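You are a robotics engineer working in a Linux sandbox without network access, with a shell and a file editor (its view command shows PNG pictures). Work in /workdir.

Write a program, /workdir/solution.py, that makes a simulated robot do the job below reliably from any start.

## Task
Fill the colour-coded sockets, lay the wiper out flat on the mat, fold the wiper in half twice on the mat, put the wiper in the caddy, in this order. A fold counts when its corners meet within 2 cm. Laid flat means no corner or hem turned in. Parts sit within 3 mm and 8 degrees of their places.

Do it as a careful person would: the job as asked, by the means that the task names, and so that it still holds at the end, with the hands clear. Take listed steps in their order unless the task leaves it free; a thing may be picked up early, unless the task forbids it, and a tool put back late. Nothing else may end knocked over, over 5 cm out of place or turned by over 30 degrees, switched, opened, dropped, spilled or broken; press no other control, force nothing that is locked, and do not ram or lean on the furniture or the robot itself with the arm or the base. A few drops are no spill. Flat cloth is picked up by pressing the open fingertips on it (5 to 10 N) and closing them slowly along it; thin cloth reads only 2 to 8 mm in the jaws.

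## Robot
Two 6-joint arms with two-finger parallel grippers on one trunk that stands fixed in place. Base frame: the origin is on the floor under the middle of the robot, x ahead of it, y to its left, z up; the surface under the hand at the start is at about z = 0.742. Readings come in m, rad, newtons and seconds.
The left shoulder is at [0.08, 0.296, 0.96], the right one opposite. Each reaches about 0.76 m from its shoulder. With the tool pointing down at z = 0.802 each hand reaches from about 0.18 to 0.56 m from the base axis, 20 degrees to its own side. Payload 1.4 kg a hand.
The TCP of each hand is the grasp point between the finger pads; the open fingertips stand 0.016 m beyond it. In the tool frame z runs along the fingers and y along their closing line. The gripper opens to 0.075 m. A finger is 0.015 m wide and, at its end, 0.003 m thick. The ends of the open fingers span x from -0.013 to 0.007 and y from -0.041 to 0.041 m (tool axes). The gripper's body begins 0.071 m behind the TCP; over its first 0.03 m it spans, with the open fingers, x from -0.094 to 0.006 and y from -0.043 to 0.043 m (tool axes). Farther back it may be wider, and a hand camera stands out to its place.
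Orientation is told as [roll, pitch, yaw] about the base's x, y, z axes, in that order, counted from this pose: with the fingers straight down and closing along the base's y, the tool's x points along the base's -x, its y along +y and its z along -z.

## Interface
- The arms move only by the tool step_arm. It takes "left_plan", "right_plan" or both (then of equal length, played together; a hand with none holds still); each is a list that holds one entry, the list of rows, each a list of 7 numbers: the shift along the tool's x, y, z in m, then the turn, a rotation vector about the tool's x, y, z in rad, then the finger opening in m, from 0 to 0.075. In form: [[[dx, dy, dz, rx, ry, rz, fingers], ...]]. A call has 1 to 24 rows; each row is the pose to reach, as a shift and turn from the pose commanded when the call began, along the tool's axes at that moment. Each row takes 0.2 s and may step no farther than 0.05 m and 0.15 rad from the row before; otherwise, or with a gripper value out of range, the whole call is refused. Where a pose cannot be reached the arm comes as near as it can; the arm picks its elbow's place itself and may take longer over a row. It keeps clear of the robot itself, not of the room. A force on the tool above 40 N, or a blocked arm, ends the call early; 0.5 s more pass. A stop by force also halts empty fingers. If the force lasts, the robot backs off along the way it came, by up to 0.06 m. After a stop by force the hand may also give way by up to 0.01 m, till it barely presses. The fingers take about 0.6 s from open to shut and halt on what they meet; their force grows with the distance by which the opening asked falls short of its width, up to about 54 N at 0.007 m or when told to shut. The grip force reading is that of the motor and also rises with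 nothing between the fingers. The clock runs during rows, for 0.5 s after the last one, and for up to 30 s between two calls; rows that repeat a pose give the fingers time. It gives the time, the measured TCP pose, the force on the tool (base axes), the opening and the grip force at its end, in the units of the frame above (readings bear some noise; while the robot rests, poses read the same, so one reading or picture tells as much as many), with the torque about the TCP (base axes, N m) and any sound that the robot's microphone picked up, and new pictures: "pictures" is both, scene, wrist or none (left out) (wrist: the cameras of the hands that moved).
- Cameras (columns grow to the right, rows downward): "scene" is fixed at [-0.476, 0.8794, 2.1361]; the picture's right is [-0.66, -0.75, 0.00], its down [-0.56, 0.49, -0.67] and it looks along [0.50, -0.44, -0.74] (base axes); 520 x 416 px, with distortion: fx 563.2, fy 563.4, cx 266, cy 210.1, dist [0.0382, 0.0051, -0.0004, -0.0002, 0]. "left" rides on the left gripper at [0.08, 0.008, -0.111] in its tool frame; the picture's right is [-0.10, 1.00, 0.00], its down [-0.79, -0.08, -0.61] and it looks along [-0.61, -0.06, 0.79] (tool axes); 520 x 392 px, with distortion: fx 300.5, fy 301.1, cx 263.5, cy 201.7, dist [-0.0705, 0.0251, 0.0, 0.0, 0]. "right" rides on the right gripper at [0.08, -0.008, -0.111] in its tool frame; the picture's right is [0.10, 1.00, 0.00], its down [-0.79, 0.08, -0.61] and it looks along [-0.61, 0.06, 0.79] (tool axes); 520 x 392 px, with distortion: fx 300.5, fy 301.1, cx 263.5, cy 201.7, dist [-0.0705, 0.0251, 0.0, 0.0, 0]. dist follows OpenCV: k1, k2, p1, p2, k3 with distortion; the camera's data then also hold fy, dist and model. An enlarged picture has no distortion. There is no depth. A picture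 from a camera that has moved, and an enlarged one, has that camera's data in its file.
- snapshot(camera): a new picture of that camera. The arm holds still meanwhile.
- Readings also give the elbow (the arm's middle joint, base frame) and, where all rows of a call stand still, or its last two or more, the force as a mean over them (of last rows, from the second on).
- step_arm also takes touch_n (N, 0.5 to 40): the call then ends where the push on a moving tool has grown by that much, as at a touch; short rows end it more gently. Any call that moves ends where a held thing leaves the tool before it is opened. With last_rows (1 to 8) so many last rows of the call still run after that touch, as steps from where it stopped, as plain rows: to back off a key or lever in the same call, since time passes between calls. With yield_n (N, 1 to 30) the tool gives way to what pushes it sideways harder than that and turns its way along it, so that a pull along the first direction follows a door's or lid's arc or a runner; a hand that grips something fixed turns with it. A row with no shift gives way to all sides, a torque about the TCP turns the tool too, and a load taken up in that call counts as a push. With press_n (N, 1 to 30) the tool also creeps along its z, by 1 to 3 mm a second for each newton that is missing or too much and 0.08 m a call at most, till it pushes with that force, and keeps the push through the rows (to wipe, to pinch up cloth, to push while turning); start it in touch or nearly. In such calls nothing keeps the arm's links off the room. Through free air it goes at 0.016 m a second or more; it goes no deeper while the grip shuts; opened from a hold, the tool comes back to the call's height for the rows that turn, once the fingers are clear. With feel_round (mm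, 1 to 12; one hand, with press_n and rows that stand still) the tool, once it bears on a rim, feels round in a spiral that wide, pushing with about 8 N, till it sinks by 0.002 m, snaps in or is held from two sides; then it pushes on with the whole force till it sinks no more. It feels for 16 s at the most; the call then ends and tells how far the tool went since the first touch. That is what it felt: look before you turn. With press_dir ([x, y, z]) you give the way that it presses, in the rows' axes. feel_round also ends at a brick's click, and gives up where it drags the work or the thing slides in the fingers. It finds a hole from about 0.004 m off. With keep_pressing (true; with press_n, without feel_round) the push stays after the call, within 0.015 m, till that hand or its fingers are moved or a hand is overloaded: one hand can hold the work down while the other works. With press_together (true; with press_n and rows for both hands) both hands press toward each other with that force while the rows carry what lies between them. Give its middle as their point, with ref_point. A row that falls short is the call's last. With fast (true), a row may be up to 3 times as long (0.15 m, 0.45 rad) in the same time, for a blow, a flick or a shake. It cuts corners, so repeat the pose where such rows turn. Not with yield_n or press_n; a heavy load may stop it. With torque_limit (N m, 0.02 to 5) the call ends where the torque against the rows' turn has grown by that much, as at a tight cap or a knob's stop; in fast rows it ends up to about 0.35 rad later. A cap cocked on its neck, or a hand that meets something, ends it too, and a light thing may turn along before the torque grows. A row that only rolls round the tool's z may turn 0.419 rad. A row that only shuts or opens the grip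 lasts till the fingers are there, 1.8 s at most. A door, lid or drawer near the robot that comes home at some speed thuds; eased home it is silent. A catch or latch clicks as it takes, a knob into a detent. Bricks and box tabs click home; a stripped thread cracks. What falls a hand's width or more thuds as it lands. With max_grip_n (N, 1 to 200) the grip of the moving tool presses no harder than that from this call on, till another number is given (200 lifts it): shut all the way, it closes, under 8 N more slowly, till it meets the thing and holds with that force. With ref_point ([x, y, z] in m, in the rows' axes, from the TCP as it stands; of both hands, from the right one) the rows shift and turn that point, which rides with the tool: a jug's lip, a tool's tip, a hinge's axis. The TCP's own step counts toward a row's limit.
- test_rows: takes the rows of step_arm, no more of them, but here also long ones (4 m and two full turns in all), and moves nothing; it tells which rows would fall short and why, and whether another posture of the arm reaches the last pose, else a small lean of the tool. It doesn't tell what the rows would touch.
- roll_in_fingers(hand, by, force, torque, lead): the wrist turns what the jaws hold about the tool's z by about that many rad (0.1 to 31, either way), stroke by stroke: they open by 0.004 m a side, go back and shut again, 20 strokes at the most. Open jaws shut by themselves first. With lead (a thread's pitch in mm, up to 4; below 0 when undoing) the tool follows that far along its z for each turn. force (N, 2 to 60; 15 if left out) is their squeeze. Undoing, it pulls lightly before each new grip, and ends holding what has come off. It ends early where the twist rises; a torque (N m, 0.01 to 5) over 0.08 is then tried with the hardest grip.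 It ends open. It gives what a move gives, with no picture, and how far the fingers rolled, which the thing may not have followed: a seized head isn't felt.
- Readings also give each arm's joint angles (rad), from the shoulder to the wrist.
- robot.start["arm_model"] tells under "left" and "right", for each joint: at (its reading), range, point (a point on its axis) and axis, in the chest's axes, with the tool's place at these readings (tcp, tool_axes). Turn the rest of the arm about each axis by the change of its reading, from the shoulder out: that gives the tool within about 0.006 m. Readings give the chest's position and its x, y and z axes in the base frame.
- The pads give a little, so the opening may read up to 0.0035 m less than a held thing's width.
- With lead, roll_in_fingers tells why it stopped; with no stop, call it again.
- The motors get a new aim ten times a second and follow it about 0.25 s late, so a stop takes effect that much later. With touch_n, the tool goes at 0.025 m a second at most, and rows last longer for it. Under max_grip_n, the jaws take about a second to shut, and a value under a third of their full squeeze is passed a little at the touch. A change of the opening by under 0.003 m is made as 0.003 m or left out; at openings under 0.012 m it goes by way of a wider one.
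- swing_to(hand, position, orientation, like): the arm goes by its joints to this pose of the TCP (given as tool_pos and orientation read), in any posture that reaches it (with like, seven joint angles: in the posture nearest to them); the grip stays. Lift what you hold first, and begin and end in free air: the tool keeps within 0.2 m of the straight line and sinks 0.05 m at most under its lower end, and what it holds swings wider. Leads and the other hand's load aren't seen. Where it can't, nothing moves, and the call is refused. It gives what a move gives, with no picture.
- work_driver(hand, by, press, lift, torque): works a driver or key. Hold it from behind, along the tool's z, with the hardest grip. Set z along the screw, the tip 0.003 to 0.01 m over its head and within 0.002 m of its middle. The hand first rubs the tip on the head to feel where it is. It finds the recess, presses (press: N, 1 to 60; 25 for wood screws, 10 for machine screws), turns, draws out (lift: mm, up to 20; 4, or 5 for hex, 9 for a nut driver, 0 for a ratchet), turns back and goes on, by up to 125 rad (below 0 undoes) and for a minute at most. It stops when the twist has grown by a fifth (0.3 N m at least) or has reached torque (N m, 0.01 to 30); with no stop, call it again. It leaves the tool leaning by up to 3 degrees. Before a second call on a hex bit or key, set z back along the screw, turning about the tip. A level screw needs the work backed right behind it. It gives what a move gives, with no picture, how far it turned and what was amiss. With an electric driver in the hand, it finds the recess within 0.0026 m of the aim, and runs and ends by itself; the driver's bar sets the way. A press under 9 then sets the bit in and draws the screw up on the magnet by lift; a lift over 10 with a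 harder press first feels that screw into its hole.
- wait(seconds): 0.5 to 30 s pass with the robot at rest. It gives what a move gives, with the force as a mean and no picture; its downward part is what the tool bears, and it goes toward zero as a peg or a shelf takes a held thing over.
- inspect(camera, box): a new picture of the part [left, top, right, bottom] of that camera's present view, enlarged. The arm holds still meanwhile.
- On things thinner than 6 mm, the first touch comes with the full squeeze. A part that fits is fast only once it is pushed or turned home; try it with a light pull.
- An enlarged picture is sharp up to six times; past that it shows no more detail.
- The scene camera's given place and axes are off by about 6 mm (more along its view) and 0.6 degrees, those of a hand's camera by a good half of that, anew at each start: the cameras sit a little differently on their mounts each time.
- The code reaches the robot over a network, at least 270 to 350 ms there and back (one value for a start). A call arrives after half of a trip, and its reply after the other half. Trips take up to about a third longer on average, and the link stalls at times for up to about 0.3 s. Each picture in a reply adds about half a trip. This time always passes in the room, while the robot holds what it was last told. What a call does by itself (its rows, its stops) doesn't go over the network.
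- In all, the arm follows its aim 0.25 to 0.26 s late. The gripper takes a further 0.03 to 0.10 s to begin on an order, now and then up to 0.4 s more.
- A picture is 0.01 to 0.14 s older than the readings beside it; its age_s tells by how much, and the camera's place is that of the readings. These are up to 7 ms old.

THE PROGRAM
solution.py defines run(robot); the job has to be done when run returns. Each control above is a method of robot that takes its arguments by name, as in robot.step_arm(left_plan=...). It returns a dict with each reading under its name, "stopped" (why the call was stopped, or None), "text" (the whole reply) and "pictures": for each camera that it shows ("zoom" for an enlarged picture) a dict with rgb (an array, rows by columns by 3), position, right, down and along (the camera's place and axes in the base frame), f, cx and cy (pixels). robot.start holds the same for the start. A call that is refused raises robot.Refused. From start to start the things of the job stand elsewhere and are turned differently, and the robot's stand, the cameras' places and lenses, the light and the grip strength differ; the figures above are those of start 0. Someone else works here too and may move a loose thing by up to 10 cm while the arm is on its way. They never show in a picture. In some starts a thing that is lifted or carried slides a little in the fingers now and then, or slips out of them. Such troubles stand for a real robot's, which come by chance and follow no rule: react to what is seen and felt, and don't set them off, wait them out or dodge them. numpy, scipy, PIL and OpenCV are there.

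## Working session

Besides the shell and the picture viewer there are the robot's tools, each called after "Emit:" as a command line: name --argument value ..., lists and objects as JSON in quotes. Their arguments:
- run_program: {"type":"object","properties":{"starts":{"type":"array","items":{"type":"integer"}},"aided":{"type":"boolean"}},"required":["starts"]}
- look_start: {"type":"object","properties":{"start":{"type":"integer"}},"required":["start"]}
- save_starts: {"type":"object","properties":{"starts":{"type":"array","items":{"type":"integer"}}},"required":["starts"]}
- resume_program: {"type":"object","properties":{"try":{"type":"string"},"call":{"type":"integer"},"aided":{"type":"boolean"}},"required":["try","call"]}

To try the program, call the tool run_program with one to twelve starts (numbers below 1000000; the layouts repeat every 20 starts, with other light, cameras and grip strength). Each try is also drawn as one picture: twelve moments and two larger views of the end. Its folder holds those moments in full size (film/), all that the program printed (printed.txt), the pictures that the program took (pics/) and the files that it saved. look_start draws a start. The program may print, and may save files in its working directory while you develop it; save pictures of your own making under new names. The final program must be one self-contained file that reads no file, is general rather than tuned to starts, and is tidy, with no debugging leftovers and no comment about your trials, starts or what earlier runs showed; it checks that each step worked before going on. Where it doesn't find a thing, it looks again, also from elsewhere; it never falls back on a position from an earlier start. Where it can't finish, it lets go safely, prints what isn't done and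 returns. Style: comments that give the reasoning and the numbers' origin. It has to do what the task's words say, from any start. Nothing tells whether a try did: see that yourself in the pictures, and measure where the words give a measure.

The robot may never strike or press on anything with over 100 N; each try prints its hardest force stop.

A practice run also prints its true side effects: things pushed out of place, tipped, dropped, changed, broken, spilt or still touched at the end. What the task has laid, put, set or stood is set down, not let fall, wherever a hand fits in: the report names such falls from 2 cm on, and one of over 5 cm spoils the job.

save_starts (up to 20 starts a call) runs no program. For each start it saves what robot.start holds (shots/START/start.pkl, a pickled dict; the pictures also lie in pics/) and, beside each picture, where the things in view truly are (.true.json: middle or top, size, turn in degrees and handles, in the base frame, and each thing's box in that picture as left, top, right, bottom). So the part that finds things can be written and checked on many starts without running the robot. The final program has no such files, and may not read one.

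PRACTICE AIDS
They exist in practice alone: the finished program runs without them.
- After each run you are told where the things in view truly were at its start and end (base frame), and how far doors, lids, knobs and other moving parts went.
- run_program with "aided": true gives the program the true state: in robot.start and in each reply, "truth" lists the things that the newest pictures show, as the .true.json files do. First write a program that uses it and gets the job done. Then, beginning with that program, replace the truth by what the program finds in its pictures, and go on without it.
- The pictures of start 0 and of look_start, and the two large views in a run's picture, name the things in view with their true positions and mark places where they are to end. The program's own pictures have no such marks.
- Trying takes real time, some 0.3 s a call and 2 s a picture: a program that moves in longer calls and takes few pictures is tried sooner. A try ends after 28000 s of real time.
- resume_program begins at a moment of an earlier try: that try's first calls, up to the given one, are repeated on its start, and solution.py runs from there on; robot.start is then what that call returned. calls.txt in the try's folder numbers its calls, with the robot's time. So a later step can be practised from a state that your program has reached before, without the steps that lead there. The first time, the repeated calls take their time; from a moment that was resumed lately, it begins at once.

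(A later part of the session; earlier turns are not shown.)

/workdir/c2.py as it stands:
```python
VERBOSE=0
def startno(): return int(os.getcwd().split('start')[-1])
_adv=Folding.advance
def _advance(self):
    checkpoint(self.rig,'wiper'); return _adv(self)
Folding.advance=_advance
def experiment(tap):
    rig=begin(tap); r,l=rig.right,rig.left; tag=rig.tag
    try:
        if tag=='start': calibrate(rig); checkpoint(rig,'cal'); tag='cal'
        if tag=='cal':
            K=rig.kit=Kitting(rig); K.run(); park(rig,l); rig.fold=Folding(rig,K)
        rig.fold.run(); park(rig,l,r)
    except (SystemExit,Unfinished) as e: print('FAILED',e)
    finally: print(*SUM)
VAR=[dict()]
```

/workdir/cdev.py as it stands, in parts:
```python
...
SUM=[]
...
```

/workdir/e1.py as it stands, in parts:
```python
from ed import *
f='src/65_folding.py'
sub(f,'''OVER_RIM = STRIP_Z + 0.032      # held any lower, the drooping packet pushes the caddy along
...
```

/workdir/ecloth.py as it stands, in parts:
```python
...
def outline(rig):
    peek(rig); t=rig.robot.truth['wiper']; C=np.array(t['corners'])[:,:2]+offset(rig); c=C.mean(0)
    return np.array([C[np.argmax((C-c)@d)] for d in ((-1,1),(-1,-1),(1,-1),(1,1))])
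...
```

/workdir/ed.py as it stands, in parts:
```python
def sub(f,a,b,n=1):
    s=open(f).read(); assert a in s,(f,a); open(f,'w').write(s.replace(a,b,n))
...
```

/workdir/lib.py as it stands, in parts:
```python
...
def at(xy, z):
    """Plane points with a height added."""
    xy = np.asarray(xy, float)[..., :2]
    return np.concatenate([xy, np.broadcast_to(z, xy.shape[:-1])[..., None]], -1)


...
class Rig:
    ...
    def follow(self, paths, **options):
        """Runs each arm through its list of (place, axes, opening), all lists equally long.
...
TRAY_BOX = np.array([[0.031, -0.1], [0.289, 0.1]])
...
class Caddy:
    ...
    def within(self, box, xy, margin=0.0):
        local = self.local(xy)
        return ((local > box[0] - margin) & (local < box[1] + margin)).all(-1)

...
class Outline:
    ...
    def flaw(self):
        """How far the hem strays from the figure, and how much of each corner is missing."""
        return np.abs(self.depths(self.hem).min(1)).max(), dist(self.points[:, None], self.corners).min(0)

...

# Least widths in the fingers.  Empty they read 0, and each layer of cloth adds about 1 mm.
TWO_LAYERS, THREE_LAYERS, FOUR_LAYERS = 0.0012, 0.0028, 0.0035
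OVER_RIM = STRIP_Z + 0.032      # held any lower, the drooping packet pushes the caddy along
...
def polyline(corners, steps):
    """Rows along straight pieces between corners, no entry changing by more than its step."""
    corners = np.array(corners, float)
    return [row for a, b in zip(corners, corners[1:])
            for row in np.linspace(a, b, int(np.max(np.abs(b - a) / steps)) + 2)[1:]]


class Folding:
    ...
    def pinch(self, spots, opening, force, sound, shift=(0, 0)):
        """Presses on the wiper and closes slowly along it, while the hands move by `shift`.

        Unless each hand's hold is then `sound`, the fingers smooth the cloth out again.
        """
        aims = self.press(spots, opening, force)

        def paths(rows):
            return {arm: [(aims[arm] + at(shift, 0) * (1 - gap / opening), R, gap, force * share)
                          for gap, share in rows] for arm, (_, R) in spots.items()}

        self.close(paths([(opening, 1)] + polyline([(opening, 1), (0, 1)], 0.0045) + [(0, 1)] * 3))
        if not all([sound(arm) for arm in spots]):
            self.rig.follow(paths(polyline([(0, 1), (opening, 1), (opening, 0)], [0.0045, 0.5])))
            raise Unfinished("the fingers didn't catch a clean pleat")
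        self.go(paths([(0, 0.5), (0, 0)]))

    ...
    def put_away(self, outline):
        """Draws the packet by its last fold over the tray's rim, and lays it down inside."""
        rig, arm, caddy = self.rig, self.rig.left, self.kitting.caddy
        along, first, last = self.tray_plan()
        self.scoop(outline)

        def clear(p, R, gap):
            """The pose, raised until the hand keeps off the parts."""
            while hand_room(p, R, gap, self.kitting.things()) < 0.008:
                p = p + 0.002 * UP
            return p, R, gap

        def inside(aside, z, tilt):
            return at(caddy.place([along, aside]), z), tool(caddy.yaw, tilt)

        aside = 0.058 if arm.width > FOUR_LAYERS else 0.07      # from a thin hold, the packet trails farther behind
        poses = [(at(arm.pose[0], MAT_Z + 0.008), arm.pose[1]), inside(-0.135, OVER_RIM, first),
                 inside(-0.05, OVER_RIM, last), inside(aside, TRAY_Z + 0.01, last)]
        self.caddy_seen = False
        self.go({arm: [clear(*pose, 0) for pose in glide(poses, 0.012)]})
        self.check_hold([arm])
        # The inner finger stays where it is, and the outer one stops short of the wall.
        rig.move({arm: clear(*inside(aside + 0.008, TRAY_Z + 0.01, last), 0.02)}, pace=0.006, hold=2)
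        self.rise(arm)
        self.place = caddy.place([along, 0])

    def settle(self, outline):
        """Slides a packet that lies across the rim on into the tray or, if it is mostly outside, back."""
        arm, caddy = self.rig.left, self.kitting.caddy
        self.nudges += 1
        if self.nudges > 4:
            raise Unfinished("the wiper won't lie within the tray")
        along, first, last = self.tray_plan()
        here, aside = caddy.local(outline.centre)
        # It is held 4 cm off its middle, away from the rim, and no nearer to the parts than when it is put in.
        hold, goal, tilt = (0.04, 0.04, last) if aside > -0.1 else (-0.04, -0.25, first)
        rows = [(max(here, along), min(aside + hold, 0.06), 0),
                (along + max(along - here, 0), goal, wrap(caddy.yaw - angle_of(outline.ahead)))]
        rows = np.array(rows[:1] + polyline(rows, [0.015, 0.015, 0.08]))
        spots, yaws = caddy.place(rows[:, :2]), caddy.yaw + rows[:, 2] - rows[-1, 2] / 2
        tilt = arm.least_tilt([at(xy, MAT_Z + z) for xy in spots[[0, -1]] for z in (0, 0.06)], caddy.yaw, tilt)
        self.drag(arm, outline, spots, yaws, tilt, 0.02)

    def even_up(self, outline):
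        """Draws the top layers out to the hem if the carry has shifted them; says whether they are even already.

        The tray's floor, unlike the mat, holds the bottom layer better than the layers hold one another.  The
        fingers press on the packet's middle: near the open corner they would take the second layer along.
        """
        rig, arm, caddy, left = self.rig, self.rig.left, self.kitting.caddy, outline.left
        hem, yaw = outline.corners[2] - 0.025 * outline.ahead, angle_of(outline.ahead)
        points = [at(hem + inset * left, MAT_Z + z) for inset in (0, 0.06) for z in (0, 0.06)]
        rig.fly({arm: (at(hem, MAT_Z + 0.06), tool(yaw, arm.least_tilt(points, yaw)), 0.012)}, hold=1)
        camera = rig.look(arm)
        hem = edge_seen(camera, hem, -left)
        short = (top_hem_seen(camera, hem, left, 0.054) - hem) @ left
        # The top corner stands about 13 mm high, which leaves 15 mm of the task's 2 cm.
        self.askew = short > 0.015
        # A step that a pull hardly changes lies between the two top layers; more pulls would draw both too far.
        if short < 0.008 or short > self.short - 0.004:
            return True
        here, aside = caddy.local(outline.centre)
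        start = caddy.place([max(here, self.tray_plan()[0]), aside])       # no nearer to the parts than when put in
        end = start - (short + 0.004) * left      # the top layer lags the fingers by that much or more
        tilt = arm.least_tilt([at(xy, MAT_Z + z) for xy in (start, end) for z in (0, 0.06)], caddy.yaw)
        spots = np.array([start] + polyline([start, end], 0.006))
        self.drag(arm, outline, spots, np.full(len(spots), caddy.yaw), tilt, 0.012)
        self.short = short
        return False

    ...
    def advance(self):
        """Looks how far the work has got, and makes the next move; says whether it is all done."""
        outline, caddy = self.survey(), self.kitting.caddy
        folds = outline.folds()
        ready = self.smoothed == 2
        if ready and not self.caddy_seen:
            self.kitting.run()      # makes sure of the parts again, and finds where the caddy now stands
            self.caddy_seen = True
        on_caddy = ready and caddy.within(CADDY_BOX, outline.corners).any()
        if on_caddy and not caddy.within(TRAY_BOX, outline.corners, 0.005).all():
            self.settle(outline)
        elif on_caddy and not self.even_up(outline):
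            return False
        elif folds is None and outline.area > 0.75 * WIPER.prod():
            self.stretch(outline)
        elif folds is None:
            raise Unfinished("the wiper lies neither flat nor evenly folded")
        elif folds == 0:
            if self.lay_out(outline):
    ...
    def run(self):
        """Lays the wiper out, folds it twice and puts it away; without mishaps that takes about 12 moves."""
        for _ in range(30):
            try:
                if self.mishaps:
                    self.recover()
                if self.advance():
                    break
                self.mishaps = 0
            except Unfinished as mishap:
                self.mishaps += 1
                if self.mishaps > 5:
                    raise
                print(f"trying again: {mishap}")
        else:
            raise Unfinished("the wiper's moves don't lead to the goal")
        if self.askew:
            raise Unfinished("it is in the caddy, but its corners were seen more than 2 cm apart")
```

```bash
cd /workdir && cp -r src tmp/src_1440 && PYTHONPATH=. python - <<'E'
from ed import sub
f='src/65_folding.py'
sub(f,'''# Least widths in the fingers.  Empty they read 0, and each layer of cloth adds about 1 mm.
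TWO_LAYERS, THREE_LAYERS, FOUR_LAYERS = 0.0012, 0.0028, 0.0035''','''# Least widths in the fingers.  Empty they read 0; two layers of cloth read 2 mm, three 2.8 and four 3.8.
TWO_LAYERS, THREE_LAYERS, FOUR_LAYERS = 0.0012, 0.0024, 0.0035''')
sub(f,'''        def paths(rows):
            return {arm: [(aims[arm] + at(shift, 0) * (1 - gap / opening), R, gap, force * share)
                          for gap, share in rows] for arm, (_, R) in spots.items()}
''','''        def paths(rows, back=1.0):
            return {arm: [(aims[arm] + at(shift, 0) * (1 - back * gap / opening), R, gap, force * share)
                          for gap, share in rows] for arm, (_, R) in spots.items()}
''')
sub(f,'''            self.rig.follow(paths(polyline([(0, 1), (opening, 1), (opening, 0)], [0.0045, 0.5])))
''','''            # Friction holds the hands back by 12 mm, and a finger that pushed the cloth that far would raise a ridge.
            self.rig.follow(paths(polyline([(0, 1), (opening, 1), (opening, 0)], [0.0045, 0.5]), back=1.7))
''')
sub(f,'''        aside = 0.058 if arm.width > FOUR_LAYERS else 0.07      # from a thin hold, the packet trails farther behind
''','''        # From a thin hold, or a loop that was gripped before, the packet trails 1 to 2 cm farther behind.
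        aside = 0.058 if arm.width > FOUR_LAYERS and not self.scoops else 0.07
''')
sub(f,'''        self.nudges += 1
''','''        self.nudges, self.short = self.nudges + 1, np.inf
''')
sub(f,'''        # The top corner stands about 13 mm high, which leaves 15 mm of the task's 2 cm.
        self.askew = short > 0.015
''','''        # The top corner stands about 13 mm high, which leaves 15 mm of the task's 2 cm.  Layers that lie askew
        # also leave a notch in the outline, where even ones leave 11 mm at most.
        self.askew = short > 0.015 or outline.flaw()[1].max() > 0.013
''')
sub(f,'''        if on_caddy and not caddy.within(TRAY_BOX, outline.corners, 0.005).all():
''','''        # A top hem that only touches the tray's wall shows up to 8 mm beyond it, because it stands high.
        if on_caddy and not caddy.within(TRAY_BOX, outline.corners, 0.012).all():
''')
sub(f,'''its corners were seen more than 2 cm apart''','''its corners don't seem to meet within 2 cm''')
E
cat > c11.py <<'E'
_pn=Folding.pinch; FORCED=[0,0]
def _pinch(s,spots,opening,force,sound,shift=(0,0)):
    if force==8 and not FORCED[0] and startno()%3:
        FORCED[0]=1; sound=lambda arm: False
    return _pn(s,spots,opening,force,sound,shift)
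Folding.pinch=_pinch
_sc=Folding.scoop
def _scoop(s,o):
    global THREE_LAYERS
    keep=THREE_LAYERS
    if startno()%3==0 and not s.scoops: THREE_LAYERS=1
    try: return _sc(s,o)
    finally: THREE_LAYERS=keep
Folding.scoop=_scoop
_se=Folding.settle
def _settle(s,o): SUM.append('SETTLE'); return _se(s,o)
Folding.settle=_settle
E
./mk.sh cdev.py c2.py c11.py; awk 'length>120' lib.py
```

```text
(no output)
```

Emit:
run_program --starts '[132,128,98,51,74,52,72,64,78,66,70,61]' --aided true

```text
start 132: the program ran to its end; ended at 1179 s after 684 calls; force stops 0; side effects: none; picture: runs/193_start132/film.png
truly, at the start (base frame, m): oil dropper middle [0.37, 0.428, 0.782], turned -7.0 degrees; tip brush middle [0.31, 0.383, 0.776], turned -170.0 degrees; green gauge middle [0.318, 0.448, 0.773], turned -103.0 degrees; red gauge middle [0.246, 0.38, 0.773], turned 104.0 degrees; wax stick middle [0.295, 0.314, 0.771], turned -47.0 degrees; wiper middle [0.513, -0.455, 0.741], its own corners [[0.334, -0.343, 0.742], [0.362, -0.609, 0.742], [0.698, -0.572, 0.741], [0.663, -0.296, 0.741]], 99% lying open; mat top [0.47, -0.07, 0.742], turned -90.0 degrees; caddy top [0.538, 0.275, 0.744], turned -90.0 degrees; caddy middle [0.51, 0.275, 0.752], turned -90.0 degrees
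truly, at the end (base frame, m): oil dropper middle [0.378, 0.354, 0.786], turned 21.0 degrees; tip brush middle [0.378, 0.314, 0.78], turned -143.0 degrees; green gauge middle [0.377, 0.275, 0.776], turned -79.0 degrees; red gauge middle [0.378, 0.234, 0.776], turned 145.0 degrees; wax stick middle [0.378, 0.194, 0.774], turned -41.0 degrees; wiper middle [0.516, 0.298, 0.748], its own corners [[0.588, 0.229, 0.755], [0.587, 0.224, 0.745], [0.589, 0.223, 0.747], [0.588, 0.224, 0.756]], 26% lying open; mat top [0.47, -0.07, 0.742], turned -90.0 degrees; caddy top [0.538, 0.275, 0.744], turned -90.0 degrees; caddy middle [0.51, 0.275, 0.752], turned -90.0 degrees
truly, parts that move: spares box lid flap turns from 90 (shut) to 0 (open) degrees: 0 at the start, 0 to 0 on the way, 0 at the end
trying again: the fingers didn't catch a clean pleat
trying again: the fingers didn't catch a clean pleat
trying again: the fingers didn't catch a clean pleat
trying again: the fingers didn't catch a clean pleat
trying again: the fingers didn't catch a clean pleat
trying again: the fingers didn't catch a clean pleat
trying again: the fingers didn't catch a clean pleat
trying again: the fingers didn't catch all the wiper's layers
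F8 F3 [32.6,2.4] F7 F7 F8 ? F7 F7 F14 F16 ? F9 ? F8 F7 ? F9 F8 ? F11 [2.0,2.0] S7 S8 S7 [4.1,6.1] P24(-2,3,1|-14,1,19|-13,-4,20) P21(-1,3,1|-9,0,19|-11,-4,16) h7 P11(-1,2,1|1,2,11|-3,-2,10) h3 P11 P11 cad0 P11 scoop3.7 cad0 P11 h6

start 128: the program ran to its end; ended at 942 s after 562 calls; force stops 0; side effects: none; picture: runs/193_start128/film.png
truly, at the start (base frame, m): oil dropper middle [0.349, 0.432, 0.782], turned 120.0 degrees; tip brush middle [0.327, 0.147, 0.776], turned -83.0 degrees; green gauge middle [0.431, 0.418, 0.773], turned 163.0 degrees; red gauge middle [0.324, 0.371, 0.773], turned 39.0 degrees; wax stick middle [0.345, 0.293, 0.771], turned -27.0 degrees; wiper middle [0.506, -0.387, 0.742], its own corners [[0.34, -0.255, 0.744], [0.339, -0.522, 0.742], [0.676, -0.524, 0.741], [0.674, -0.246, 0.743]], 99% lying open; mat top [0.52, -0.12, 0.742], turned -90.0 degrees; caddy top [0.588, 0.225, 0.744], turned -90.0 degrees; caddy middle [0.56, 0.225, 0.752], turned -90.0 degrees
truly, at the end (base frame, m): oil dropper middle [0.427, 0.302, 0.786], turned 151.0 degrees; tip brush middle [0.428, 0.262, 0.78], turned -65.0 degrees; green gauge middle [0.428, 0.224, 0.776], turned 169.0 degrees; red gauge middle [0.428, 0.182, 0.776], turned 78.0 degrees; wax stick middle [0.428, 0.142, 0.774], turned -29.0 degrees; wiper middle [0.555, 0.22, 0.748], its own corners [[0.63, 0.154, 0.758], [0.633, 0.154, 0.745], [0.635, 0.154, 0.747], [0.631, 0.152, 0.757]], 26% lying open; mat top [0.52, -0.12, 0.742], turned -90.0 degrees; caddy top [0.588, 0.224, 0.744], turned -90.0 degrees; caddy middle [0.56, 0.224, 0.752], turned -90.0 degrees
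truly, parts that move: spares box lid flap turns from 90 (shut) to 0 (open) degrees: 0 at the start, 0 to 0 on the way, 0 at the end
trying again: the tip brush won't go into its socket
trying again: the fingers didn't catch a clean pleat
F8 F3 [1.8,1.8] S9 S8 S8 S7 [4.4,3.2] P23(2,2,2|3,-3,18|-1,-11,20) P23 h4 P16(1,2,1|10,-2,10|9,-7,11) h-1 P15 P16 scoop3.9 cad0 P13(-0,2,2|2,-2,12|0,-3,13) h1

start 98: the program ran to its end; ended at 667 s after 415 calls; force stops 0; side effects: none; picture: runs/193_start98/film.png
truly, at the start (base frame, m): oil dropper middle [0.517, 0.487, 0.782], turned 81.0 degrees; tip brush middle [0.409, 0.236, 0.776], turned 48.0 degrees; green gauge middle [0.445, 0.529, 0.773], turned 105.0 degrees; red gauge middle [0.455, 0.569, 0.773], turned 98.0 degrees; wax stick middle [0.373, 0.411, 0.771], turned -160.0 degrees; wiper middle [0.511, -0.372, 0.741], its own corners [[0.396, -0.195, 0.744], [0.309, -0.448, 0.739], [0.629, -0.556, 0.741], [0.714, -0.291, 0.741]], 99% lying open; mat top [0.57, -0.02, 0.742], turned -90.0 degrees; caddy top [0.638, 0.325, 0.744], turned -90.0 degrees; caddy middle [0.61, 0.325, 0.752], turned -90.0 degrees
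truly, at the end (base frame, m): oil dropper middle [0.478, 0.405, 0.786], turned -170.0 degrees; tip brush middle [0.478, 0.364, 0.78], turned 67.0 degrees; green gauge middle [0.478, 0.325, 0.776], turned 90.0 degrees; red gauge middle [0.478, 0.284, 0.776], turned 58.0 degrees; wax stick middle [0.478, 0.245, 0.774], turned -166.0 degrees; wiper middle [0.608, 0.334, 0.748], its own corners [[0.687, 0.275, 0.76], [0.687, 0.269, 0.745], [0.689, 0.268, 0.747], [0.688, 0.271, 0.758]], 26% lying open; mat top [0.57, -0.02, 0.742], turned -90.0 degrees; caddy top [0.638, 0.325, 0.744], turned -90.0 degrees; caddy middle [0.61, 0.325, 0.752], turned -90.0 degrees
truly, parts that move: spares box lid flap turns from 90 (shut) to 0 (open) degrees: 0 at the start, 0 to 0 on the way, 0 at the end
trying again: the fingers didn't catch a clean pleat
F8 F2 F4 F4 [2.0,2.0] S8 S7 S7 S6 [4.0,4.0] P27(1,2,2|-10,-1,18|-17,-6,20) P27 h2 P15(1,2,2|1,-0,12|-3,-3,14) h4 P15 P15 scoop3.7 cad0 P16(1,2,2|-2,1,13|-6,-0,15) h2

start 51: the program ran to its end; ended at 736 s after 478 calls; force stops 0; side effects: none; picture: runs/193_start51/film.png
truly, at the start (base frame, m): oil dropper middle [0.296, 0.458, 0.782], turned 135.0 degrees; tip brush middle [0.296, 0.29, 0.776], turned 40.0 degrees; green gauge middle [0.285, 0.353, 0.773], turned -71.0 degrees; red gauge middle [0.377, 0.485, 0.773], turned -61.0 degrees; wax stick middle [0.456, 0.438, 0.771], turned -56.0 degrees; wiper middle [0.389, -0.453, 0.741], its own corners [[0.229, -0.315, 0.742], [0.217, -0.582, 0.74], [0.554, -0.596, 0.741], [0.562, -0.318, 0.741]], 99% lying open; mat top [0.47, -0.07, 0.742], turned -90.0 degrees; caddy top [0.538, 0.275, 0.744], turned -90.0 degrees; caddy middle [0.51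, 0.275, 0.752], turned -90.0 degrees
truly, at the end (base frame, m): oil dropper middle [0.378, 0.355, 0.786], turned 163.0 degrees; tip brush middle [0.378, 0.314, 0.78], turned 59.0 degrees; green gauge middle [0.377, 0.274, 0.776], turned -94.0 degrees; red gauge middle [0.378, 0.235, 0.776], turned -32.0 degrees; wax stick middle [0.378, 0.194, 0.774], turned -61.0 degrees; wiper middle [0.526, 0.271, 0.748], its own corners [[0.599, 0.204, 0.758], [0.606, 0.207, 0.745], [0.606, 0.195, 0.745], [0.602, 0.204, 0.751]], 27% lying open; mat top [0.47, -0.07, 0.742], turned -90.0 degrees; caddy top [0.538, 0.275, 0.744], turned -90.0 degrees; caddy middle [0.51, 0.275, 0.752], turned -90.0 degrees
truly, parts that move: spares box lid flap turns from 90 (shut) to 0 (open) degrees: 0 at the start, 0 to 0 on the way, 0 at the end
trying again: the fingers didn't catch all the wiper's layers
F7 F3 [33.6,2.6] F6 F5 F6 [1.9,1.9] S8 S7 S7 [9.1,4.1] P25(4,1,1|2,-1,11|-13,-6,18) P25 h8 P14(3,2,2|2,-0,7|-4,-3,12) h8 P14 P13 cad0 P19(3,1,1|-4,-1,7|-12,-2,12) scoop3.6 cad0 P25(3,1,1|-12,-4,7|-18,-5,13) h19 P21(12,1,0|1,-4,7|-4,-5,13) h12 P17(12,1,0|3,-4,6|3,-7,13) h7

start 74: the program ran to its end; ended at 623 s after 401 calls; force stops 0; side effects: none; picture: runs/193_start74/film.png
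truly, at the start (base frame, m): oil dropper middle [0.457, 0.541, 0.782], turned -83.0 degrees; tip brush middle [0.304, 0.335, 0.776], turned 121.0 degrees; green gauge middle [0.265, 0.554, 0.773], turned 172.0 degrees; red gauge middle [0.275, 0.235, 0.773], turned -110.0 degrees; wax stick middle [0.292, 0.285, 0.771], turned 85.0 degrees; wiper middle [0.488, -0.35, 0.742], its own corners [[0.297, -0.258, 0.742], [0.355, -0.518, 0.742], [0.685, -0.446, 0.741], [0.62, -0.176, 0.743]], 99% lying open; mat top [0.47, -0.02, 0.742], turned -90.0 degrees; caddy top [0.538, 0.325, 0.744], turned -90.0 degrees; caddy middle [0.51, 0.325, 0.752], turned -90.0 degrees
truly, at the end (base frame, m): oil dropper middle [0.377, 0.404, 0.786], turned -54.0 degrees; tip brush middle [0.378, 0.364, 0.78], turned 141.0 degrees; green gauge middle [0.377, 0.325, 0.776], turned 148.0 degrees; red gauge middle [0.378, 0.284, 0.776], turned -83.0 degrees; wax stick middle [0.378, 0.245, 0.774], turned -155.0 degrees; wiper middle [0.526, 0.326, 0.748], its own corners [[0.606, 0.266, 0.757], [0.604, 0.261, 0.745], [0.607, 0.261, 0.746], [0.604, 0.26, 0.757]], 27% lying open; mat top [0.47, -0.02, 0.742], turned -90.0 degrees; caddy top [0.538, 0.325, 0.744], turned -90.0 degrees; caddy middle [0.51, 0.325, 0.752], turned -90.0 degrees
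truly, parts that move: spares box lid flap turns from 90 (shut) to 0 (open) degrees: 0 at the start, 0 to 0 on the way, 0 at the end
trying again: the fingers didn't catch a clean pleat
F8 F2 F2 F3 [2.0,2.0] S7 S7 S8 S6 [4.1,4.3] P22(1,3,2|-2,2,17|-11,-5,19) P21 h4 P13(1,2,1|6,2,10|6,-2,11) h3 P13(1,3,1|9,0,10|7,-3,11) P13 scoop3.8 cad0 P13(-0,3,1|1,0,12|-5,2,12) h7

start 52: the program ran to its end; ended at 1004 s after 644 calls; force stops 0; side effects: none; picture: runs/193_start52/film.png
truly, at the start (base frame, m): oil dropper middle [0.37, 0.428, 0.782], turned -7.0 degrees; tip brush middle [0.31, 0.383, 0.776], turned -170.0 degrees; green gauge middle [0.318, 0.448, 0.773], turned -103.0 degrees; red gauge middle [0.246, 0.38, 0.773], turned 104.0 degrees; wax stick middle [0.295, 0.314, 0.771], turned -47.0 degrees; wiper middle [0.513, -0.455, 0.741], its own corners [[0.334, -0.343, 0.742], [0.362, -0.609, 0.742], [0.698, -0.572, 0.741], [0.663, -0.296, 0.741]], 99% lying open; mat top [0.47, -0.07, 0.742], turned -90.0 degrees; caddy top [0.538, 0.275, 0.744], turned -90.0 degrees; caddy middle [0.51, 0.275, 0.752], turned -90.0 degrees
truly, at the end (base frame, m): oil dropper middle [0.378, 0.354, 0.786], turned 23.0 degrees; tip brush middle [0.378, 0.314, 0.78], turned -151.0 degrees; green gauge middle [0.377, 0.275, 0.776], turned -77.0 degrees; red gauge middle [0.378, 0.234, 0.776], turned 145.0 degrees; wiper middle [0.488, -0.107, 0.743], its own corners [[0.323, 0.03, 0.744], [0.321, -0.246, 0.744], [0.654, -0.248, 0.743], [0.657, 0.024, 0.743]], 100% lying open; mat top [0.47, -0.07, 0.742], turned -90.0 degrees; caddy top [0.538, 0.275, 0.744], turned -90.0 degrees; caddy middle [0.51, 0.275, 0.752], turned -90.0 degrees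; leaflet middle [0.819, 0.01, 0.873], turned -90.0 degrees
truly, parts that move: spares box lid flap turns from 90 (shut) to 0 (open) degrees: 0 at the start, 0 to 0 on the way, 0 at the end
trying again: the right hand can't reach [ 0.575 -0.346  0.766]
trying again: a move was cut short: a row fell short
FAILED the wiper's moves don't lead to the goal
F8 F2 [32.6,2.2] F7 [32.6,2.6] F6 F8 F7 F8 F9 F9 F8 F8 F8 F8 F8 F8 F8 F8 F8 F8 F7 F7 F7 F7 F7 F7 F7 F7 F7 F7

start 72: the program ran to its end; ended at 643 s after 409 calls; force stops 0; side effects: none; picture: runs/193_start72/film.png
truly, at the start (base frame, m): oil dropper middle [0.37, 0.428, 0.782], turned -7.0 degrees; tip brush middle [0.31, 0.383, 0.776], turned -170.0 degrees; green gauge middle [0.318, 0.448, 0.773], turned -103.0 degrees; red gauge middle [0.246, 0.38, 0.773], turned 104.0 degrees; wax stick middle [0.295, 0.314, 0.771], turned -47.0 degrees; wiper middle [0.513, -0.455, 0.741], its own corners [[0.334, -0.343, 0.742], [0.362, -0.609, 0.742], [0.698, -0.572, 0.741], [0.663, -0.296, 0.741]], 99% lying open; mat top [0.47, -0.07, 0.742], turned -90.0 degrees; caddy top [0.538, 0.275, 0.744], turned -90.0 degrees; caddy middle [0.51, 0.275, 0.752], turned -90.0 degrees
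truly, at the end (base frame, m): oil dropper middle [0.378, 0.354, 0.786], turned 21.0 degrees; tip brush middle [0.378, 0.315, 0.78], turned -142.0 degrees; green gauge middle [0.378, 0.274, 0.776], turned -69.0 degrees; red gauge middle [0.378, 0.234, 0.776], turned 145.0 degrees; wax stick middle [0.378, 0.194, 0.774], turned -41.0 degrees; wiper middle [0.513, 0.299, 0.747], its own corners [[0.584, 0.23, 0.756], [0.584, 0.223, 0.745], [0.586, 0.223, 0.747], [0.586, 0.225, 0.756]], 26% lying open; mat top [0.47, -0.07, 0.742], turned -90.0 degrees; caddy top [0.538, 0.275, 0.744], turned -90.0 degrees; caddy middle [0.51, 0.275, 0.752], turned -90.0 degrees
truly, parts that move: spares box lid flap turns from 90 (shut) to 0 (open) degrees: 0 at the start, 0 to 0 on the way, 0 at the end
trying again: the fingers didn't catch all the wiper's layers
F8 F3 [32.8,2.7] F6 F6 F7 [2.0,2.0] S8 S8 S8 [5.2,4.0] P27(1,2,2|-9,1,18|-18,-6,20) P25(1,3,2|-8,1,17|-15,-6,19) h7 P12(0,2,2|-1,1,11|-4,-3,11) h3 P12 P12 cad0 P12 scoop7.4 cad0 P13(-0,2,2|-2,2,11|-7,-1,11) h6

start 64: the program ran to its end; ended at 807 s after 503 calls; force stops 0; side effects: none; picture: runs/193_start64/film.png
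truly, at the start (base frame, m): oil dropper middle [0.351, 0.219, 0.782], turned -93.0 degrees; tip brush middle [0.422, 0.38, 0.776], turned -21.0 degrees; green gauge middle [0.35, 0.3, 0.773], turned 33.0 degrees; red gauge middle [0.314, 0.163, 0.773], turned -167.0 degrees; wax stick middle [0.316, 0.418, 0.771], turned 86.0 degrees; wiper middle [0.536, -0.504, 0.741], its own corners [[0.338, -0.429, 0.742], [0.418, -0.684, 0.742], [0.74, -0.583, 0.741], [0.652, -0.319, 0.743]], 99% lying open; mat top [0.52, -0.12, 0.742], turned -90.0 degrees; caddy top [0.588, 0.225, 0.744], turned -90.0 degrees; spares box lid flap middle [0.49, 0.805, 0.741], turned to 0.0 degrees (shut 90.0, open 0.0); caddy middle [0.56, 0.225, 0.752], turned -90.0 degrees
truly, at the end (base frame, m): oil dropper middle [0.475, 0.3, 0.786], turned -62.0 degrees; tip brush middle [0.475, 0.26, 0.78], turned -25.0 degrees; green gauge middle [0.476, 0.221, 0.776], turned 13.0 degrees; red gauge middle [0.476, 0.18, 0.776], turned -114.0 degrees; wax stick middle [0.476, 0.14, 0.774], turned 81.0 degrees; wiper middle [0.631, 0.219, 0.748], its own corners [[0.703, 0.152, 0.759], [0.703, 0.148, 0.745], [0.706, 0.147, 0.747], [0.703, 0.145, 0.758]], 26% lying open; mat top [0.52, -0.12, 0.742], turned -90.0 degrees; caddy top [0.636, 0.223, 0.744], turned -89.0 degrees; caddy middle [0.608, 0.223, 0.752], turned -89.0 degrees
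truly, parts that move: spares box lid flap turns from 90 (shut) to 0 (open) degrees: 0 at the start, 0 to 0 on the way, 0 at the end
trying again: the green gauge slipped from the fingers
trying again: the green gauge is out of reach
trying again: the fingers didn't catch a clean pleat
F8 F2 F2 F2 F3 [1.9,1.7] S7 S8 S7 [4.2,3.6] P21(1,3,2|4,0,17|-9,-4,18) P20 h5 P18(0,3,1|14,0,11|8,-1,13) h-1 P19 P18 scoop3.0 cad0 P15(1,3,2|3,0,13|-4,-0,14) h6

start 78: the program ran to its end; ended at 644 s after 399 calls; force stops 0; side effects: none; picture: runs/193_start78/film.png
truly, at the start (base frame, m): oil dropper middle [0.517, 0.487, 0.782], turned 81.0 degrees; tip brush middle [0.409, 0.236, 0.776], turned 48.0 degrees; green gauge middle [0.445, 0.529, 0.773], turned 105.0 degrees; red gauge middle [0.455, 0.569, 0.773], turned 98.0 degrees; wax stick middle [0.373, 0.411, 0.771], turned -160.0 degrees; wiper middle [0.511, -0.372, 0.741], its own corners [[0.396, -0.195, 0.744], [0.309, -0.448, 0.739], [0.629, -0.556, 0.741], [0.714, -0.291, 0.741]], 99% lying open; mat top [0.57, -0.02, 0.742], turned -90.0 degrees; caddy top [0.638, 0.325, 0.744], turned -90.0 degrees
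truly, at the end (base frame, m): oil dropper middle [0.478, 0.404, 0.786], turned 179.0 degrees; tip brush middle [0.478, 0.365, 0.78], turned 68.0 degrees; green gauge middle [0.478, 0.324, 0.776], turned 82.0 degrees; red gauge middle [0.477, 0.284, 0.776], turned 58.0 degrees; wax stick middle [0.478, 0.244, 0.774], turned -165.0 degrees; wiper middle [0.621, 0.349, 0.748], its own corners [[0.699, 0.289, 0.759], [0.702, 0.286, 0.745], [0.703, 0.284, 0.747], [0.702, 0.286, 0.757]], 26% lying open; mat top [0.57, -0.02, 0.742], turned -90.0 degrees; caddy top [0.638, 0.325, 0.744], turned -90.0 degrees; caddy middle [0.61, 0.325, 0.752], turned -90.0 degrees
truly, parts that move: spares box lid flap turns from 90 (shut) to 0 (open) degrees: 0 at the start, 0 to 0 on the way, 0 at the end
trying again: the fingers didn't catch all the wiper's layers
F8 F2 F4 F4 [1.9,2.3] S10 S8 S8 [4.0,4.0] P25(1,2,2|-9,-2,19|-13,-10,19) P25 h5 P15(1,2,2|1,-0,11|-1,-7,13) h5 P14 P14 cad0 P14 scoop3.9 cad0 P15(2,1,2|0,0,12|-3,-3,14) h4

start 66: the program ran to its end; ended at 633 s after 385 calls; force stops 0; side effects: none; picture: runs/193_start66/film.png
truly, at the start (base frame, m): oil dropper middle [0.244, 0.164, 0.782], turned 41.0 degrees; tip brush middle [0.238, 0.301, 0.776], turned 38.0 degrees; green gauge middle [0.215, 0.439, 0.773], turned 8.0 degrees; red gauge middle [0.207, 0.246, 0.773], turned 94.0 degrees; wax stick middle [0.314, 0.366, 0.771], turned -113.0 degrees; wiper middle [0.442, -0.488, 0.741], its own corners [[0.296, -0.335, 0.742], [0.258, -0.599, 0.742], [0.592, -0.647, 0.741], [0.627, -0.371, 0.741]], 99% lying open; mat top [0.42, -0.12, 0.742], turned -90.0 degrees; caddy top [0.488, 0.225, 0.744], turned -90.0 degrees;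 caddy middle [0.46, 0.225, 0.752], turned -90.0 degrees
truly, at the end (base frame, m): oil dropper middle [0.328, 0.305, 0.786], turned 68.0 degrees; tip brush middle [0.327, 0.264, 0.78], turned 58.0 degrees; green gauge middle [0.327, 0.225, 0.776], turned -15.0 degrees; wax stick middle [0.327, 0.145, 0.774], turned -118.0 degrees; wiper middle [0.484, 0.248, 0.748], its own corners [[0.556, 0.178, 0.755], [0.556, 0.175, 0.745], [0.557, 0.173, 0.747], [0.556, 0.174, 0.755]], 26% lying open; mat top [0.42, -0.12, 0.742], turned -90.0 degrees; caddy top [0.488, 0.225, 0.744], turned -90.0 degrees; caddy middle [0.46, 0.225, 0.752], turned -90.0 degrees; spares box lid flap middle [0.39, 0.805, 0.741], turned to 0.0 degrees (shut 90.0, open 0.0)
truly, parts that move: spares box lid flap turns from 90 (shut) to 0 (open) degrees: 0 at the start, 0 to 0 on the way, 0 at the end
trying again: the fingers didn't catch all the wiper's layers
F7 [33.2,2.4] F6 F6 F6 [2.4,2.4] S5 S4 S3 [4.0,3.6] P24(2,2,2|-8,-2,17|-14,-6,18) P24 h5 P11(2,2,2|2,-1,9|1,-4,10) h5 P10 cad0 P11 scoop4.4 cad0 P10(2,1,2|1,0,10|-3,-0,10) h5

start 70: the program ran to its end; ended at 664 s after 400 calls; force stops 0; side effects: none; picture: runs/193_start70/film.png
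truly, at the start (base frame, m): oil dropper middle [0.346, 0.283, 0.782], turned 48.0 degrees; tip brush middle [0.376, 0.43, 0.776], turned 112.0 degrees; green gauge middle [0.365, 0.346, 0.773], turned -150.0 degrees; red gauge middle [0.318, 0.193, 0.773], turned -92.0 degrees; wax stick middle [0.323, 0.389, 0.771], turned -105.0 degrees; wiper middle [0.448, -0.496, 0.741], its own corners [[0.249, -0.444, 0.72], [0.351, -0.688, 0.742], [0.66, -0.551, 0.741], [0.542, -0.299, 0.743]], 99% lying open; mat top [0.52, -0.12, 0.742], turned -90.0 degrees; caddy top [0.588, 0.225, 0.744], turned -90.0 degrees; caddy middle [0.56, 0.225, 0.752], turned -90.0 degrees
truly, at the end (base frame, m): oil dropper middle [0.428, 0.304, 0.786], turned 76.0 degrees; tip brush middle [0.428, 0.264, 0.78], turned 132.0 degrees; green gauge middle [0.428, 0.224, 0.776], turned -164.0 degrees; red gauge middle [0.428, 0.184, 0.776], turned -62.0 degrees; wax stick middle [0.428, 0.144, 0.774], turned -111.0 degrees; wiper middle [0.556, 0.22, 0.748], its own corners [[0.636, 0.155, 0.755], [0.634, 0.156, 0.745], [0.637, 0.156, 0.746], [0.636, 0.152, 0.755]], 26% lying open; mat top [0.52, -0.12, 0.742], turned -90.0 degrees; caddy top [0.588, 0.225, 0.744], turned -90.0 degrees; caddy middle [0.56, 0.225, 0.752], turned -90.0 degrees
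trying again: the fingers didn't catch a clean pleat
F8 F2 F2 F4 [2.0,2.0] S9 S9 S9 S8 [3.2,3.6] P18(1,3,2|9,0,15|6,-3,17) P18 h3 P18(0,2,1|16,-0,7|14,-2,8) h-1 P17 P18 scoop3.2 cad0 P11(-0,3,1|4,2,10|1,2,10) h5

start 61: the program ran to its end; ended at 624 s after 392 calls; force stops 0; side effects: none; picture: runs/193_start61/film.png
truly, at the start (base frame, m): oil dropper middle [0.465, 0.4, 0.782], turned 36.0 degrees; tip brush middle [0.326, 0.24, 0.776], turned -17.0 degrees; green gauge middle [0.323, 0.188, 0.773], turned 18.0 degrees; red gauge middle [0.338, 0.142, 0.773], turned 11.0 degrees; wax stick middle [0.365, 0.359, 0.771], turned 67.0 degrees; wiper middle [0.492, -0.408, 0.742], its own corners [[0.289, -0.349, 0.742], [0.388, -0.597, 0.742], [0.702, -0.471, 0.741], [0.594, -0.214, 0.743]], 99% lying open; mat top [0.52, -0.12, 0.742], turned -90.0 degrees; caddy top [0.588, 0.225, 0.744], turned -90.0 degrees; caddy middle [0.56, 0.225, 0.752], turned -90.0 degrees
truly, at the end (base frame, m): oil dropper middle [0.428, 0.304, 0.786], turned 65.0 degrees; tip brush middle [0.428, 0.264, 0.78], turned 9.0 degrees; green gauge middle [0.427, 0.224, 0.776], turned 64.0 degrees; red gauge middle [0.428, 0.184, 0.776], turned 73.0 degrees; wax stick middle [0.428, 0.144, 0.774], turned 61.0 degrees; wiper middle [0.563, 0.216, 0.748], its own corners [[0.643, 0.153, 0.754], [0.638, 0.147, 0.745], [0.64, 0.147, 0.747], [0.641, 0.149, 0.757]], 26% lying open; mat top [0.52, -0.12, 0.742], turned -90.0 degrees; caddy top [0.588, 0.225, 0.744], turned -90.0 degrees; caddy middle [0.56, 0.225, 0.752], turned -90.0 degrees
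truly, parts that move: spares box lid flap turns from 90 (shut) to 0 (open) degrees: 0 at the start, 0 to 0 on the way, 0 at the end
trying again: the fingers didn't catch a clean pleat
F8 F2 F3 [2.5,2.2] S6 S6 S6 S6 [3.7,4.0] P17(1,2,2|2,2,17|0,0,17) P18 h5 P15(0,2,1|12,2,8|11,0,10) h-1 P15 P16 scoop3.7 cad0 P13(-0,2,2|-2,3,12|-6,5,9) h7
```

```bash
cd /workdir; grep -v CP runs/193_start52/trace.txt | cut -c1-150 | head -16; echo; grep -v CP runs/193_start132/trace.txt | cut -c1-150 | head -22; python - <<'E'
import pickle,numpy as np
L=pickle.load(open('runs/193_start52/log.pkl','rb'))
for i,(n,k,o) in enumerate(L):
    if n=='step_arm' and (o['stopped'] or 'short' in o['text']): print(i,o['time_s'],o['stopped'],o['text'][:400].replace('\n',' | '))
E
```

```text
144 seen t216 [[323,-337,0],[351,-603,0],[687,-566,-1],[652,-290,-1]] top8 w32.6,74.9 | size[337 269] flaw4 [5 3 3 2] err[2 4 3 3] uns0 folds0
159 seen t239 [[250,-350,0],[289,-624,0],[623,-570,-1],[578,-296,-1]] top2 w32.6,74.9 | size[336 272] flaw6 [7 2 3 3] err[3 5 3 2] uns0 folds0
167 pinched t254 [[248,-350,0],[298,-622,0],[629,-549,-1],[564,-316,-1]] top19 w32.6,2.2
181 seen t275 [[264,-335,0],[303,-609,0],[636,-551,-1],[588,-284,-1]] top7 w32.6,74.9 | size[336 273] flaw6 [5 3 5 7] err[1 3 3 4] uns0 folds0
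189 pinched t290 [[262,-334,0],[308,-608,0],[639,-544,-1],[585,-305,6]] top22 w32.6,2.6
200 seen t310 [[262,-323,0],[364,-581,0],[675,-448,-1],[565,-197,2]] top6 w32.6,74.9 | size[334 274] flaw5 [5 4 3 6] err[2 3 2 4] uns0 folds0
217 seen t335 [[262,-323,0],[364,-581,0],[675,-447,-1],[563,-197,2]] top8 w32.6,74.9 | size[333 274] flaw5 [3 4 3 7] err[3 3 2 4] uns0 folds0
234 seen t361 [[259,-325,0],[365,-580,0],[673,-443,-1],[559,-194,1]] top7 w32.6,74.6 | size[332 274] flaw6 [2 2 2 8] err[2 4 3 5] uns0 folds0
251 seen t388 [[258,-325,0],[366,-580,0],[673,-440,-1],[555,-193,1]] top8 w32.6,74.9 | size[331 275] flaw5 [1 5 4 7] err[3 3 2 5] uns0 folds0
268 seen t414 [[257,-326,0],[366,-580,0],[673,-437,-1],[552,-191,2]] top9 w32.6,74.6 | size[331 275] flaw4 [2 4 3 5] err[2 3 2 3] uns0 folds0
285 seen t441 [[256,-327,0],[367,-580,0],[672,-436,-1],[552,-191,1]] top9 w32.6,74.9 | size[331 275] flaw5 [2 2 4 5] err[1 3 2 4] uns0 folds0
302 seen t468 [[254,-328,0],[367,-580,0],[671,-433,-1],[550,-189,1]] top8 w32.6,74.9 | size[331 274] flaw5 [3 5 4 7] err[2 3 2 4] uns0 folds0
319 seen t494 [[254,-328,0],[367,-580,0],[671,-433,-1],[550,-189,1]] top8 w32.6,74.9 | size[331 274] flaw5 [3 3 4 7] err[2 4 1 4] uns0 folds0
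336 seen t521 [[254,-328,0],[367,-580,0],[671,-433,-1],[550,-189,1]] top8 w32.6,74.9 | size[331 274] flaw6 [3 3 3 6] err[2 3 2 4] uns0 folds0
355 seen t550 [[254,-328,0],[367,-580,0],[671,-433,-1],[550,-189,1]] top8 w32.6,74.6 | size[332 275] flaw5 [1 3 3 6] err[2 4 1 4] uns0 folds0
372 seen t577 [[254,-328,0],[367,-580,0],[671,-433,-1],[550,-189,1]] top8 w32.6,74.9 | size[332 275] flaw6 [1 5 3 6] err[2 3 1 4] uns0 folds0

151 seen t222 [[326,-336,0],[354,-602,0],[690,-565,-1],[655,-289,-1]] top8 w32.6,75.0 | size[337 270] flaw4 [6 4 2 2] err[2 4 1 4] uns0 folds0
166 seen t243 [[255,-348,0],[292,-622,0],[626,-571,-1],[584,-297,-1]] top3 w32.6,75.0 | size[337 272] flaw6 [6 2 2 3] err[5 3 2 2] uns0 folds0
173 pinched t255 [[256,-346,0],[300,-620,0],[632,-558,-1],[587,-318,-1]] top14 w32.6,2.4
184 seen t276 [[266,-328,0],[375,-581,0],[682,-446,-1],[572,-192,1]] top7 w32.6,75.0 | size[337 274] flaw5 [5 3 2 4] err[4 3 1 3] uns0 folds0
199 seen t298 [[270,-250,2],[421,-480,0],[699,-293,-1],[547,-63,1]] top7 w32.6,75.0 | size[336 274] flaw5 [5 2 3 4] err[4 2 2 2] uns0 folds0
215 seen t324 [[311,41,2],[304,-236,2],[637,-242,1],[646,32,1]] top8 w32.6,75.0 | size[335 275] flaw6 [4 3 2 7] err[1 1 2 3] uns0 folds0
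239 seen t380 [[314,31,2],[328,-245,2],[624,-252,1],[646,25,1]] top17 w40.1,75.0 | size[320 276] flaw11 [11  2  1  7] err[6 8 7 8] uns0 foldsNone
254 seen t401 [[296,38,2],[272,-238,2],[605,-263,1],[627,13,1]] top7 w40.1,75.0 | size[336 273] flaw5 [5 3 4 5] err[2 3 4 2] uns0 folds0
270 seen t425 [[317,43,2],[311,-231,2],[643,-238,1],[651,38,1]] top7 w40.1,74.8 | size[336 273] flaw7 [5 3 3 8] err[1 2 3 3] uns0 folds0
292 seen t465 [[323,41,2],[328,-236,3],[634,-246,1],[655,30,1]] top14 w39.9,75.0 | size[324 274] flaw7 [8 4 4 9] err[4 8 6 6] uns0 folds0
314 seen t508 [[334,47,2],[324,-230,3],[630,-250,1],[657,26,1]] top16 w39.6,75.0 | size[322 275] flaw9 [7 4 3 9] err[3 5 6 8] uns0 folds0
336 seen t554 [[344,50,2],[328,-228,2],[626,-256,1],[664,19,1]] top14 w39.9,74.5 | size[316 273] flaw10 [ 6  3  3 10] err[2 8 7 4] uns0 foldsNone
351 seen t575 [[319,54,2],[274,-219,2],[605,-266,1],[645,8,1]] top9 w39.9,75.0 | size[336 273] flaw6 [5 4 5 6] err[2 2 4 3] uns0 folds0
373 seen t624 [[328,48,2],[296,-227,3],[589,-275,1],[648,-4,1]] top14 w39.8,75.0 | size[317 273] flaw8 [8 3 2 8] err[5 8 7 5] uns0 foldsNone
388 seen t646 [[306,56,2],[243,-213,2],[568,-283,1],[628,-13,1]] top8 w39.8,75.0 | size[336 272] flaw5 [5 4 3 6] err[3 3 4 3] uns0 folds0
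403 seen t668 [[320,49,2],[308,-225,2],[638,-238,1],[653,38,1]] top7 w39.8,75.0 | size[336 272] flaw8 [5 3 3 8] err[2 3 5 3] uns0 folds0
424 seen t711 [[332,48,2],[326,-229,3],[623,-250,1],[657,26,1]] top14 w39.8,74.5 | size[317 274] flaw8 [6 5 2 7] err[4 8 7 5] uns0 foldsNone
439 seen t732 [[308,53,2],[269,-221,2],[599,-261,1],[634,13,1]] top9 w39.8,74.8 | size[335 273] flaw5 [5 3 3 5] err[3 3 4 3] uns0 folds0
455 seen t756 [[317,47,2],[305,-228,2],[636,-239,1],[648,37,1]] top8 w39.8,75.0 | size[337 272] flaw7 [4 4 4 8] err[2 3 5 4] uns0 folds0
476 seen t822 [[331,49,2],[317,-228,2],[626,-245,1],[649,30,1]] top13 w40.1,75.0 | size[320 276] flaw6 [5 3 5 7] err[3 4 7 6] uns0 foldsNone
491 seen t844 [[312,52,2],[279,-223,2],[611,-253,1],[637,22,1]] top11 w40.1,75.0 | size[335 273] flaw5 [6 4 4 6] err[3 2 5 4] uns0 folds0
502 pinched t863 [[327,52,2],[292,-224,2],[595,-257,1],[626,19,1]] top18 w2.0,2.0
610 950.1 None time_s: 950.1 | left_tool_pos: [0.2862, 0.4071, 0.9461] | left_orientation: [0.009, 0.08, -0.03] | left_ft_force: [0.1, 0.0, 0.0] | left_torque: [-0.03, -0.02, 0.04] | left_finger_gap: 0.0326 | left_grasp_force: 0.1 | left_joint angles: [-0.351, 0.143, 0.0, 1.822, 1.246, 1.609, -0.38] | left_elbow: [0.114, 0.32, 1.2211] | right_tool_pos: [0.335, -0.5305, 0.9851] | right_orientation: [-0.057, -0.002, -0.609] | right_ft_
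```

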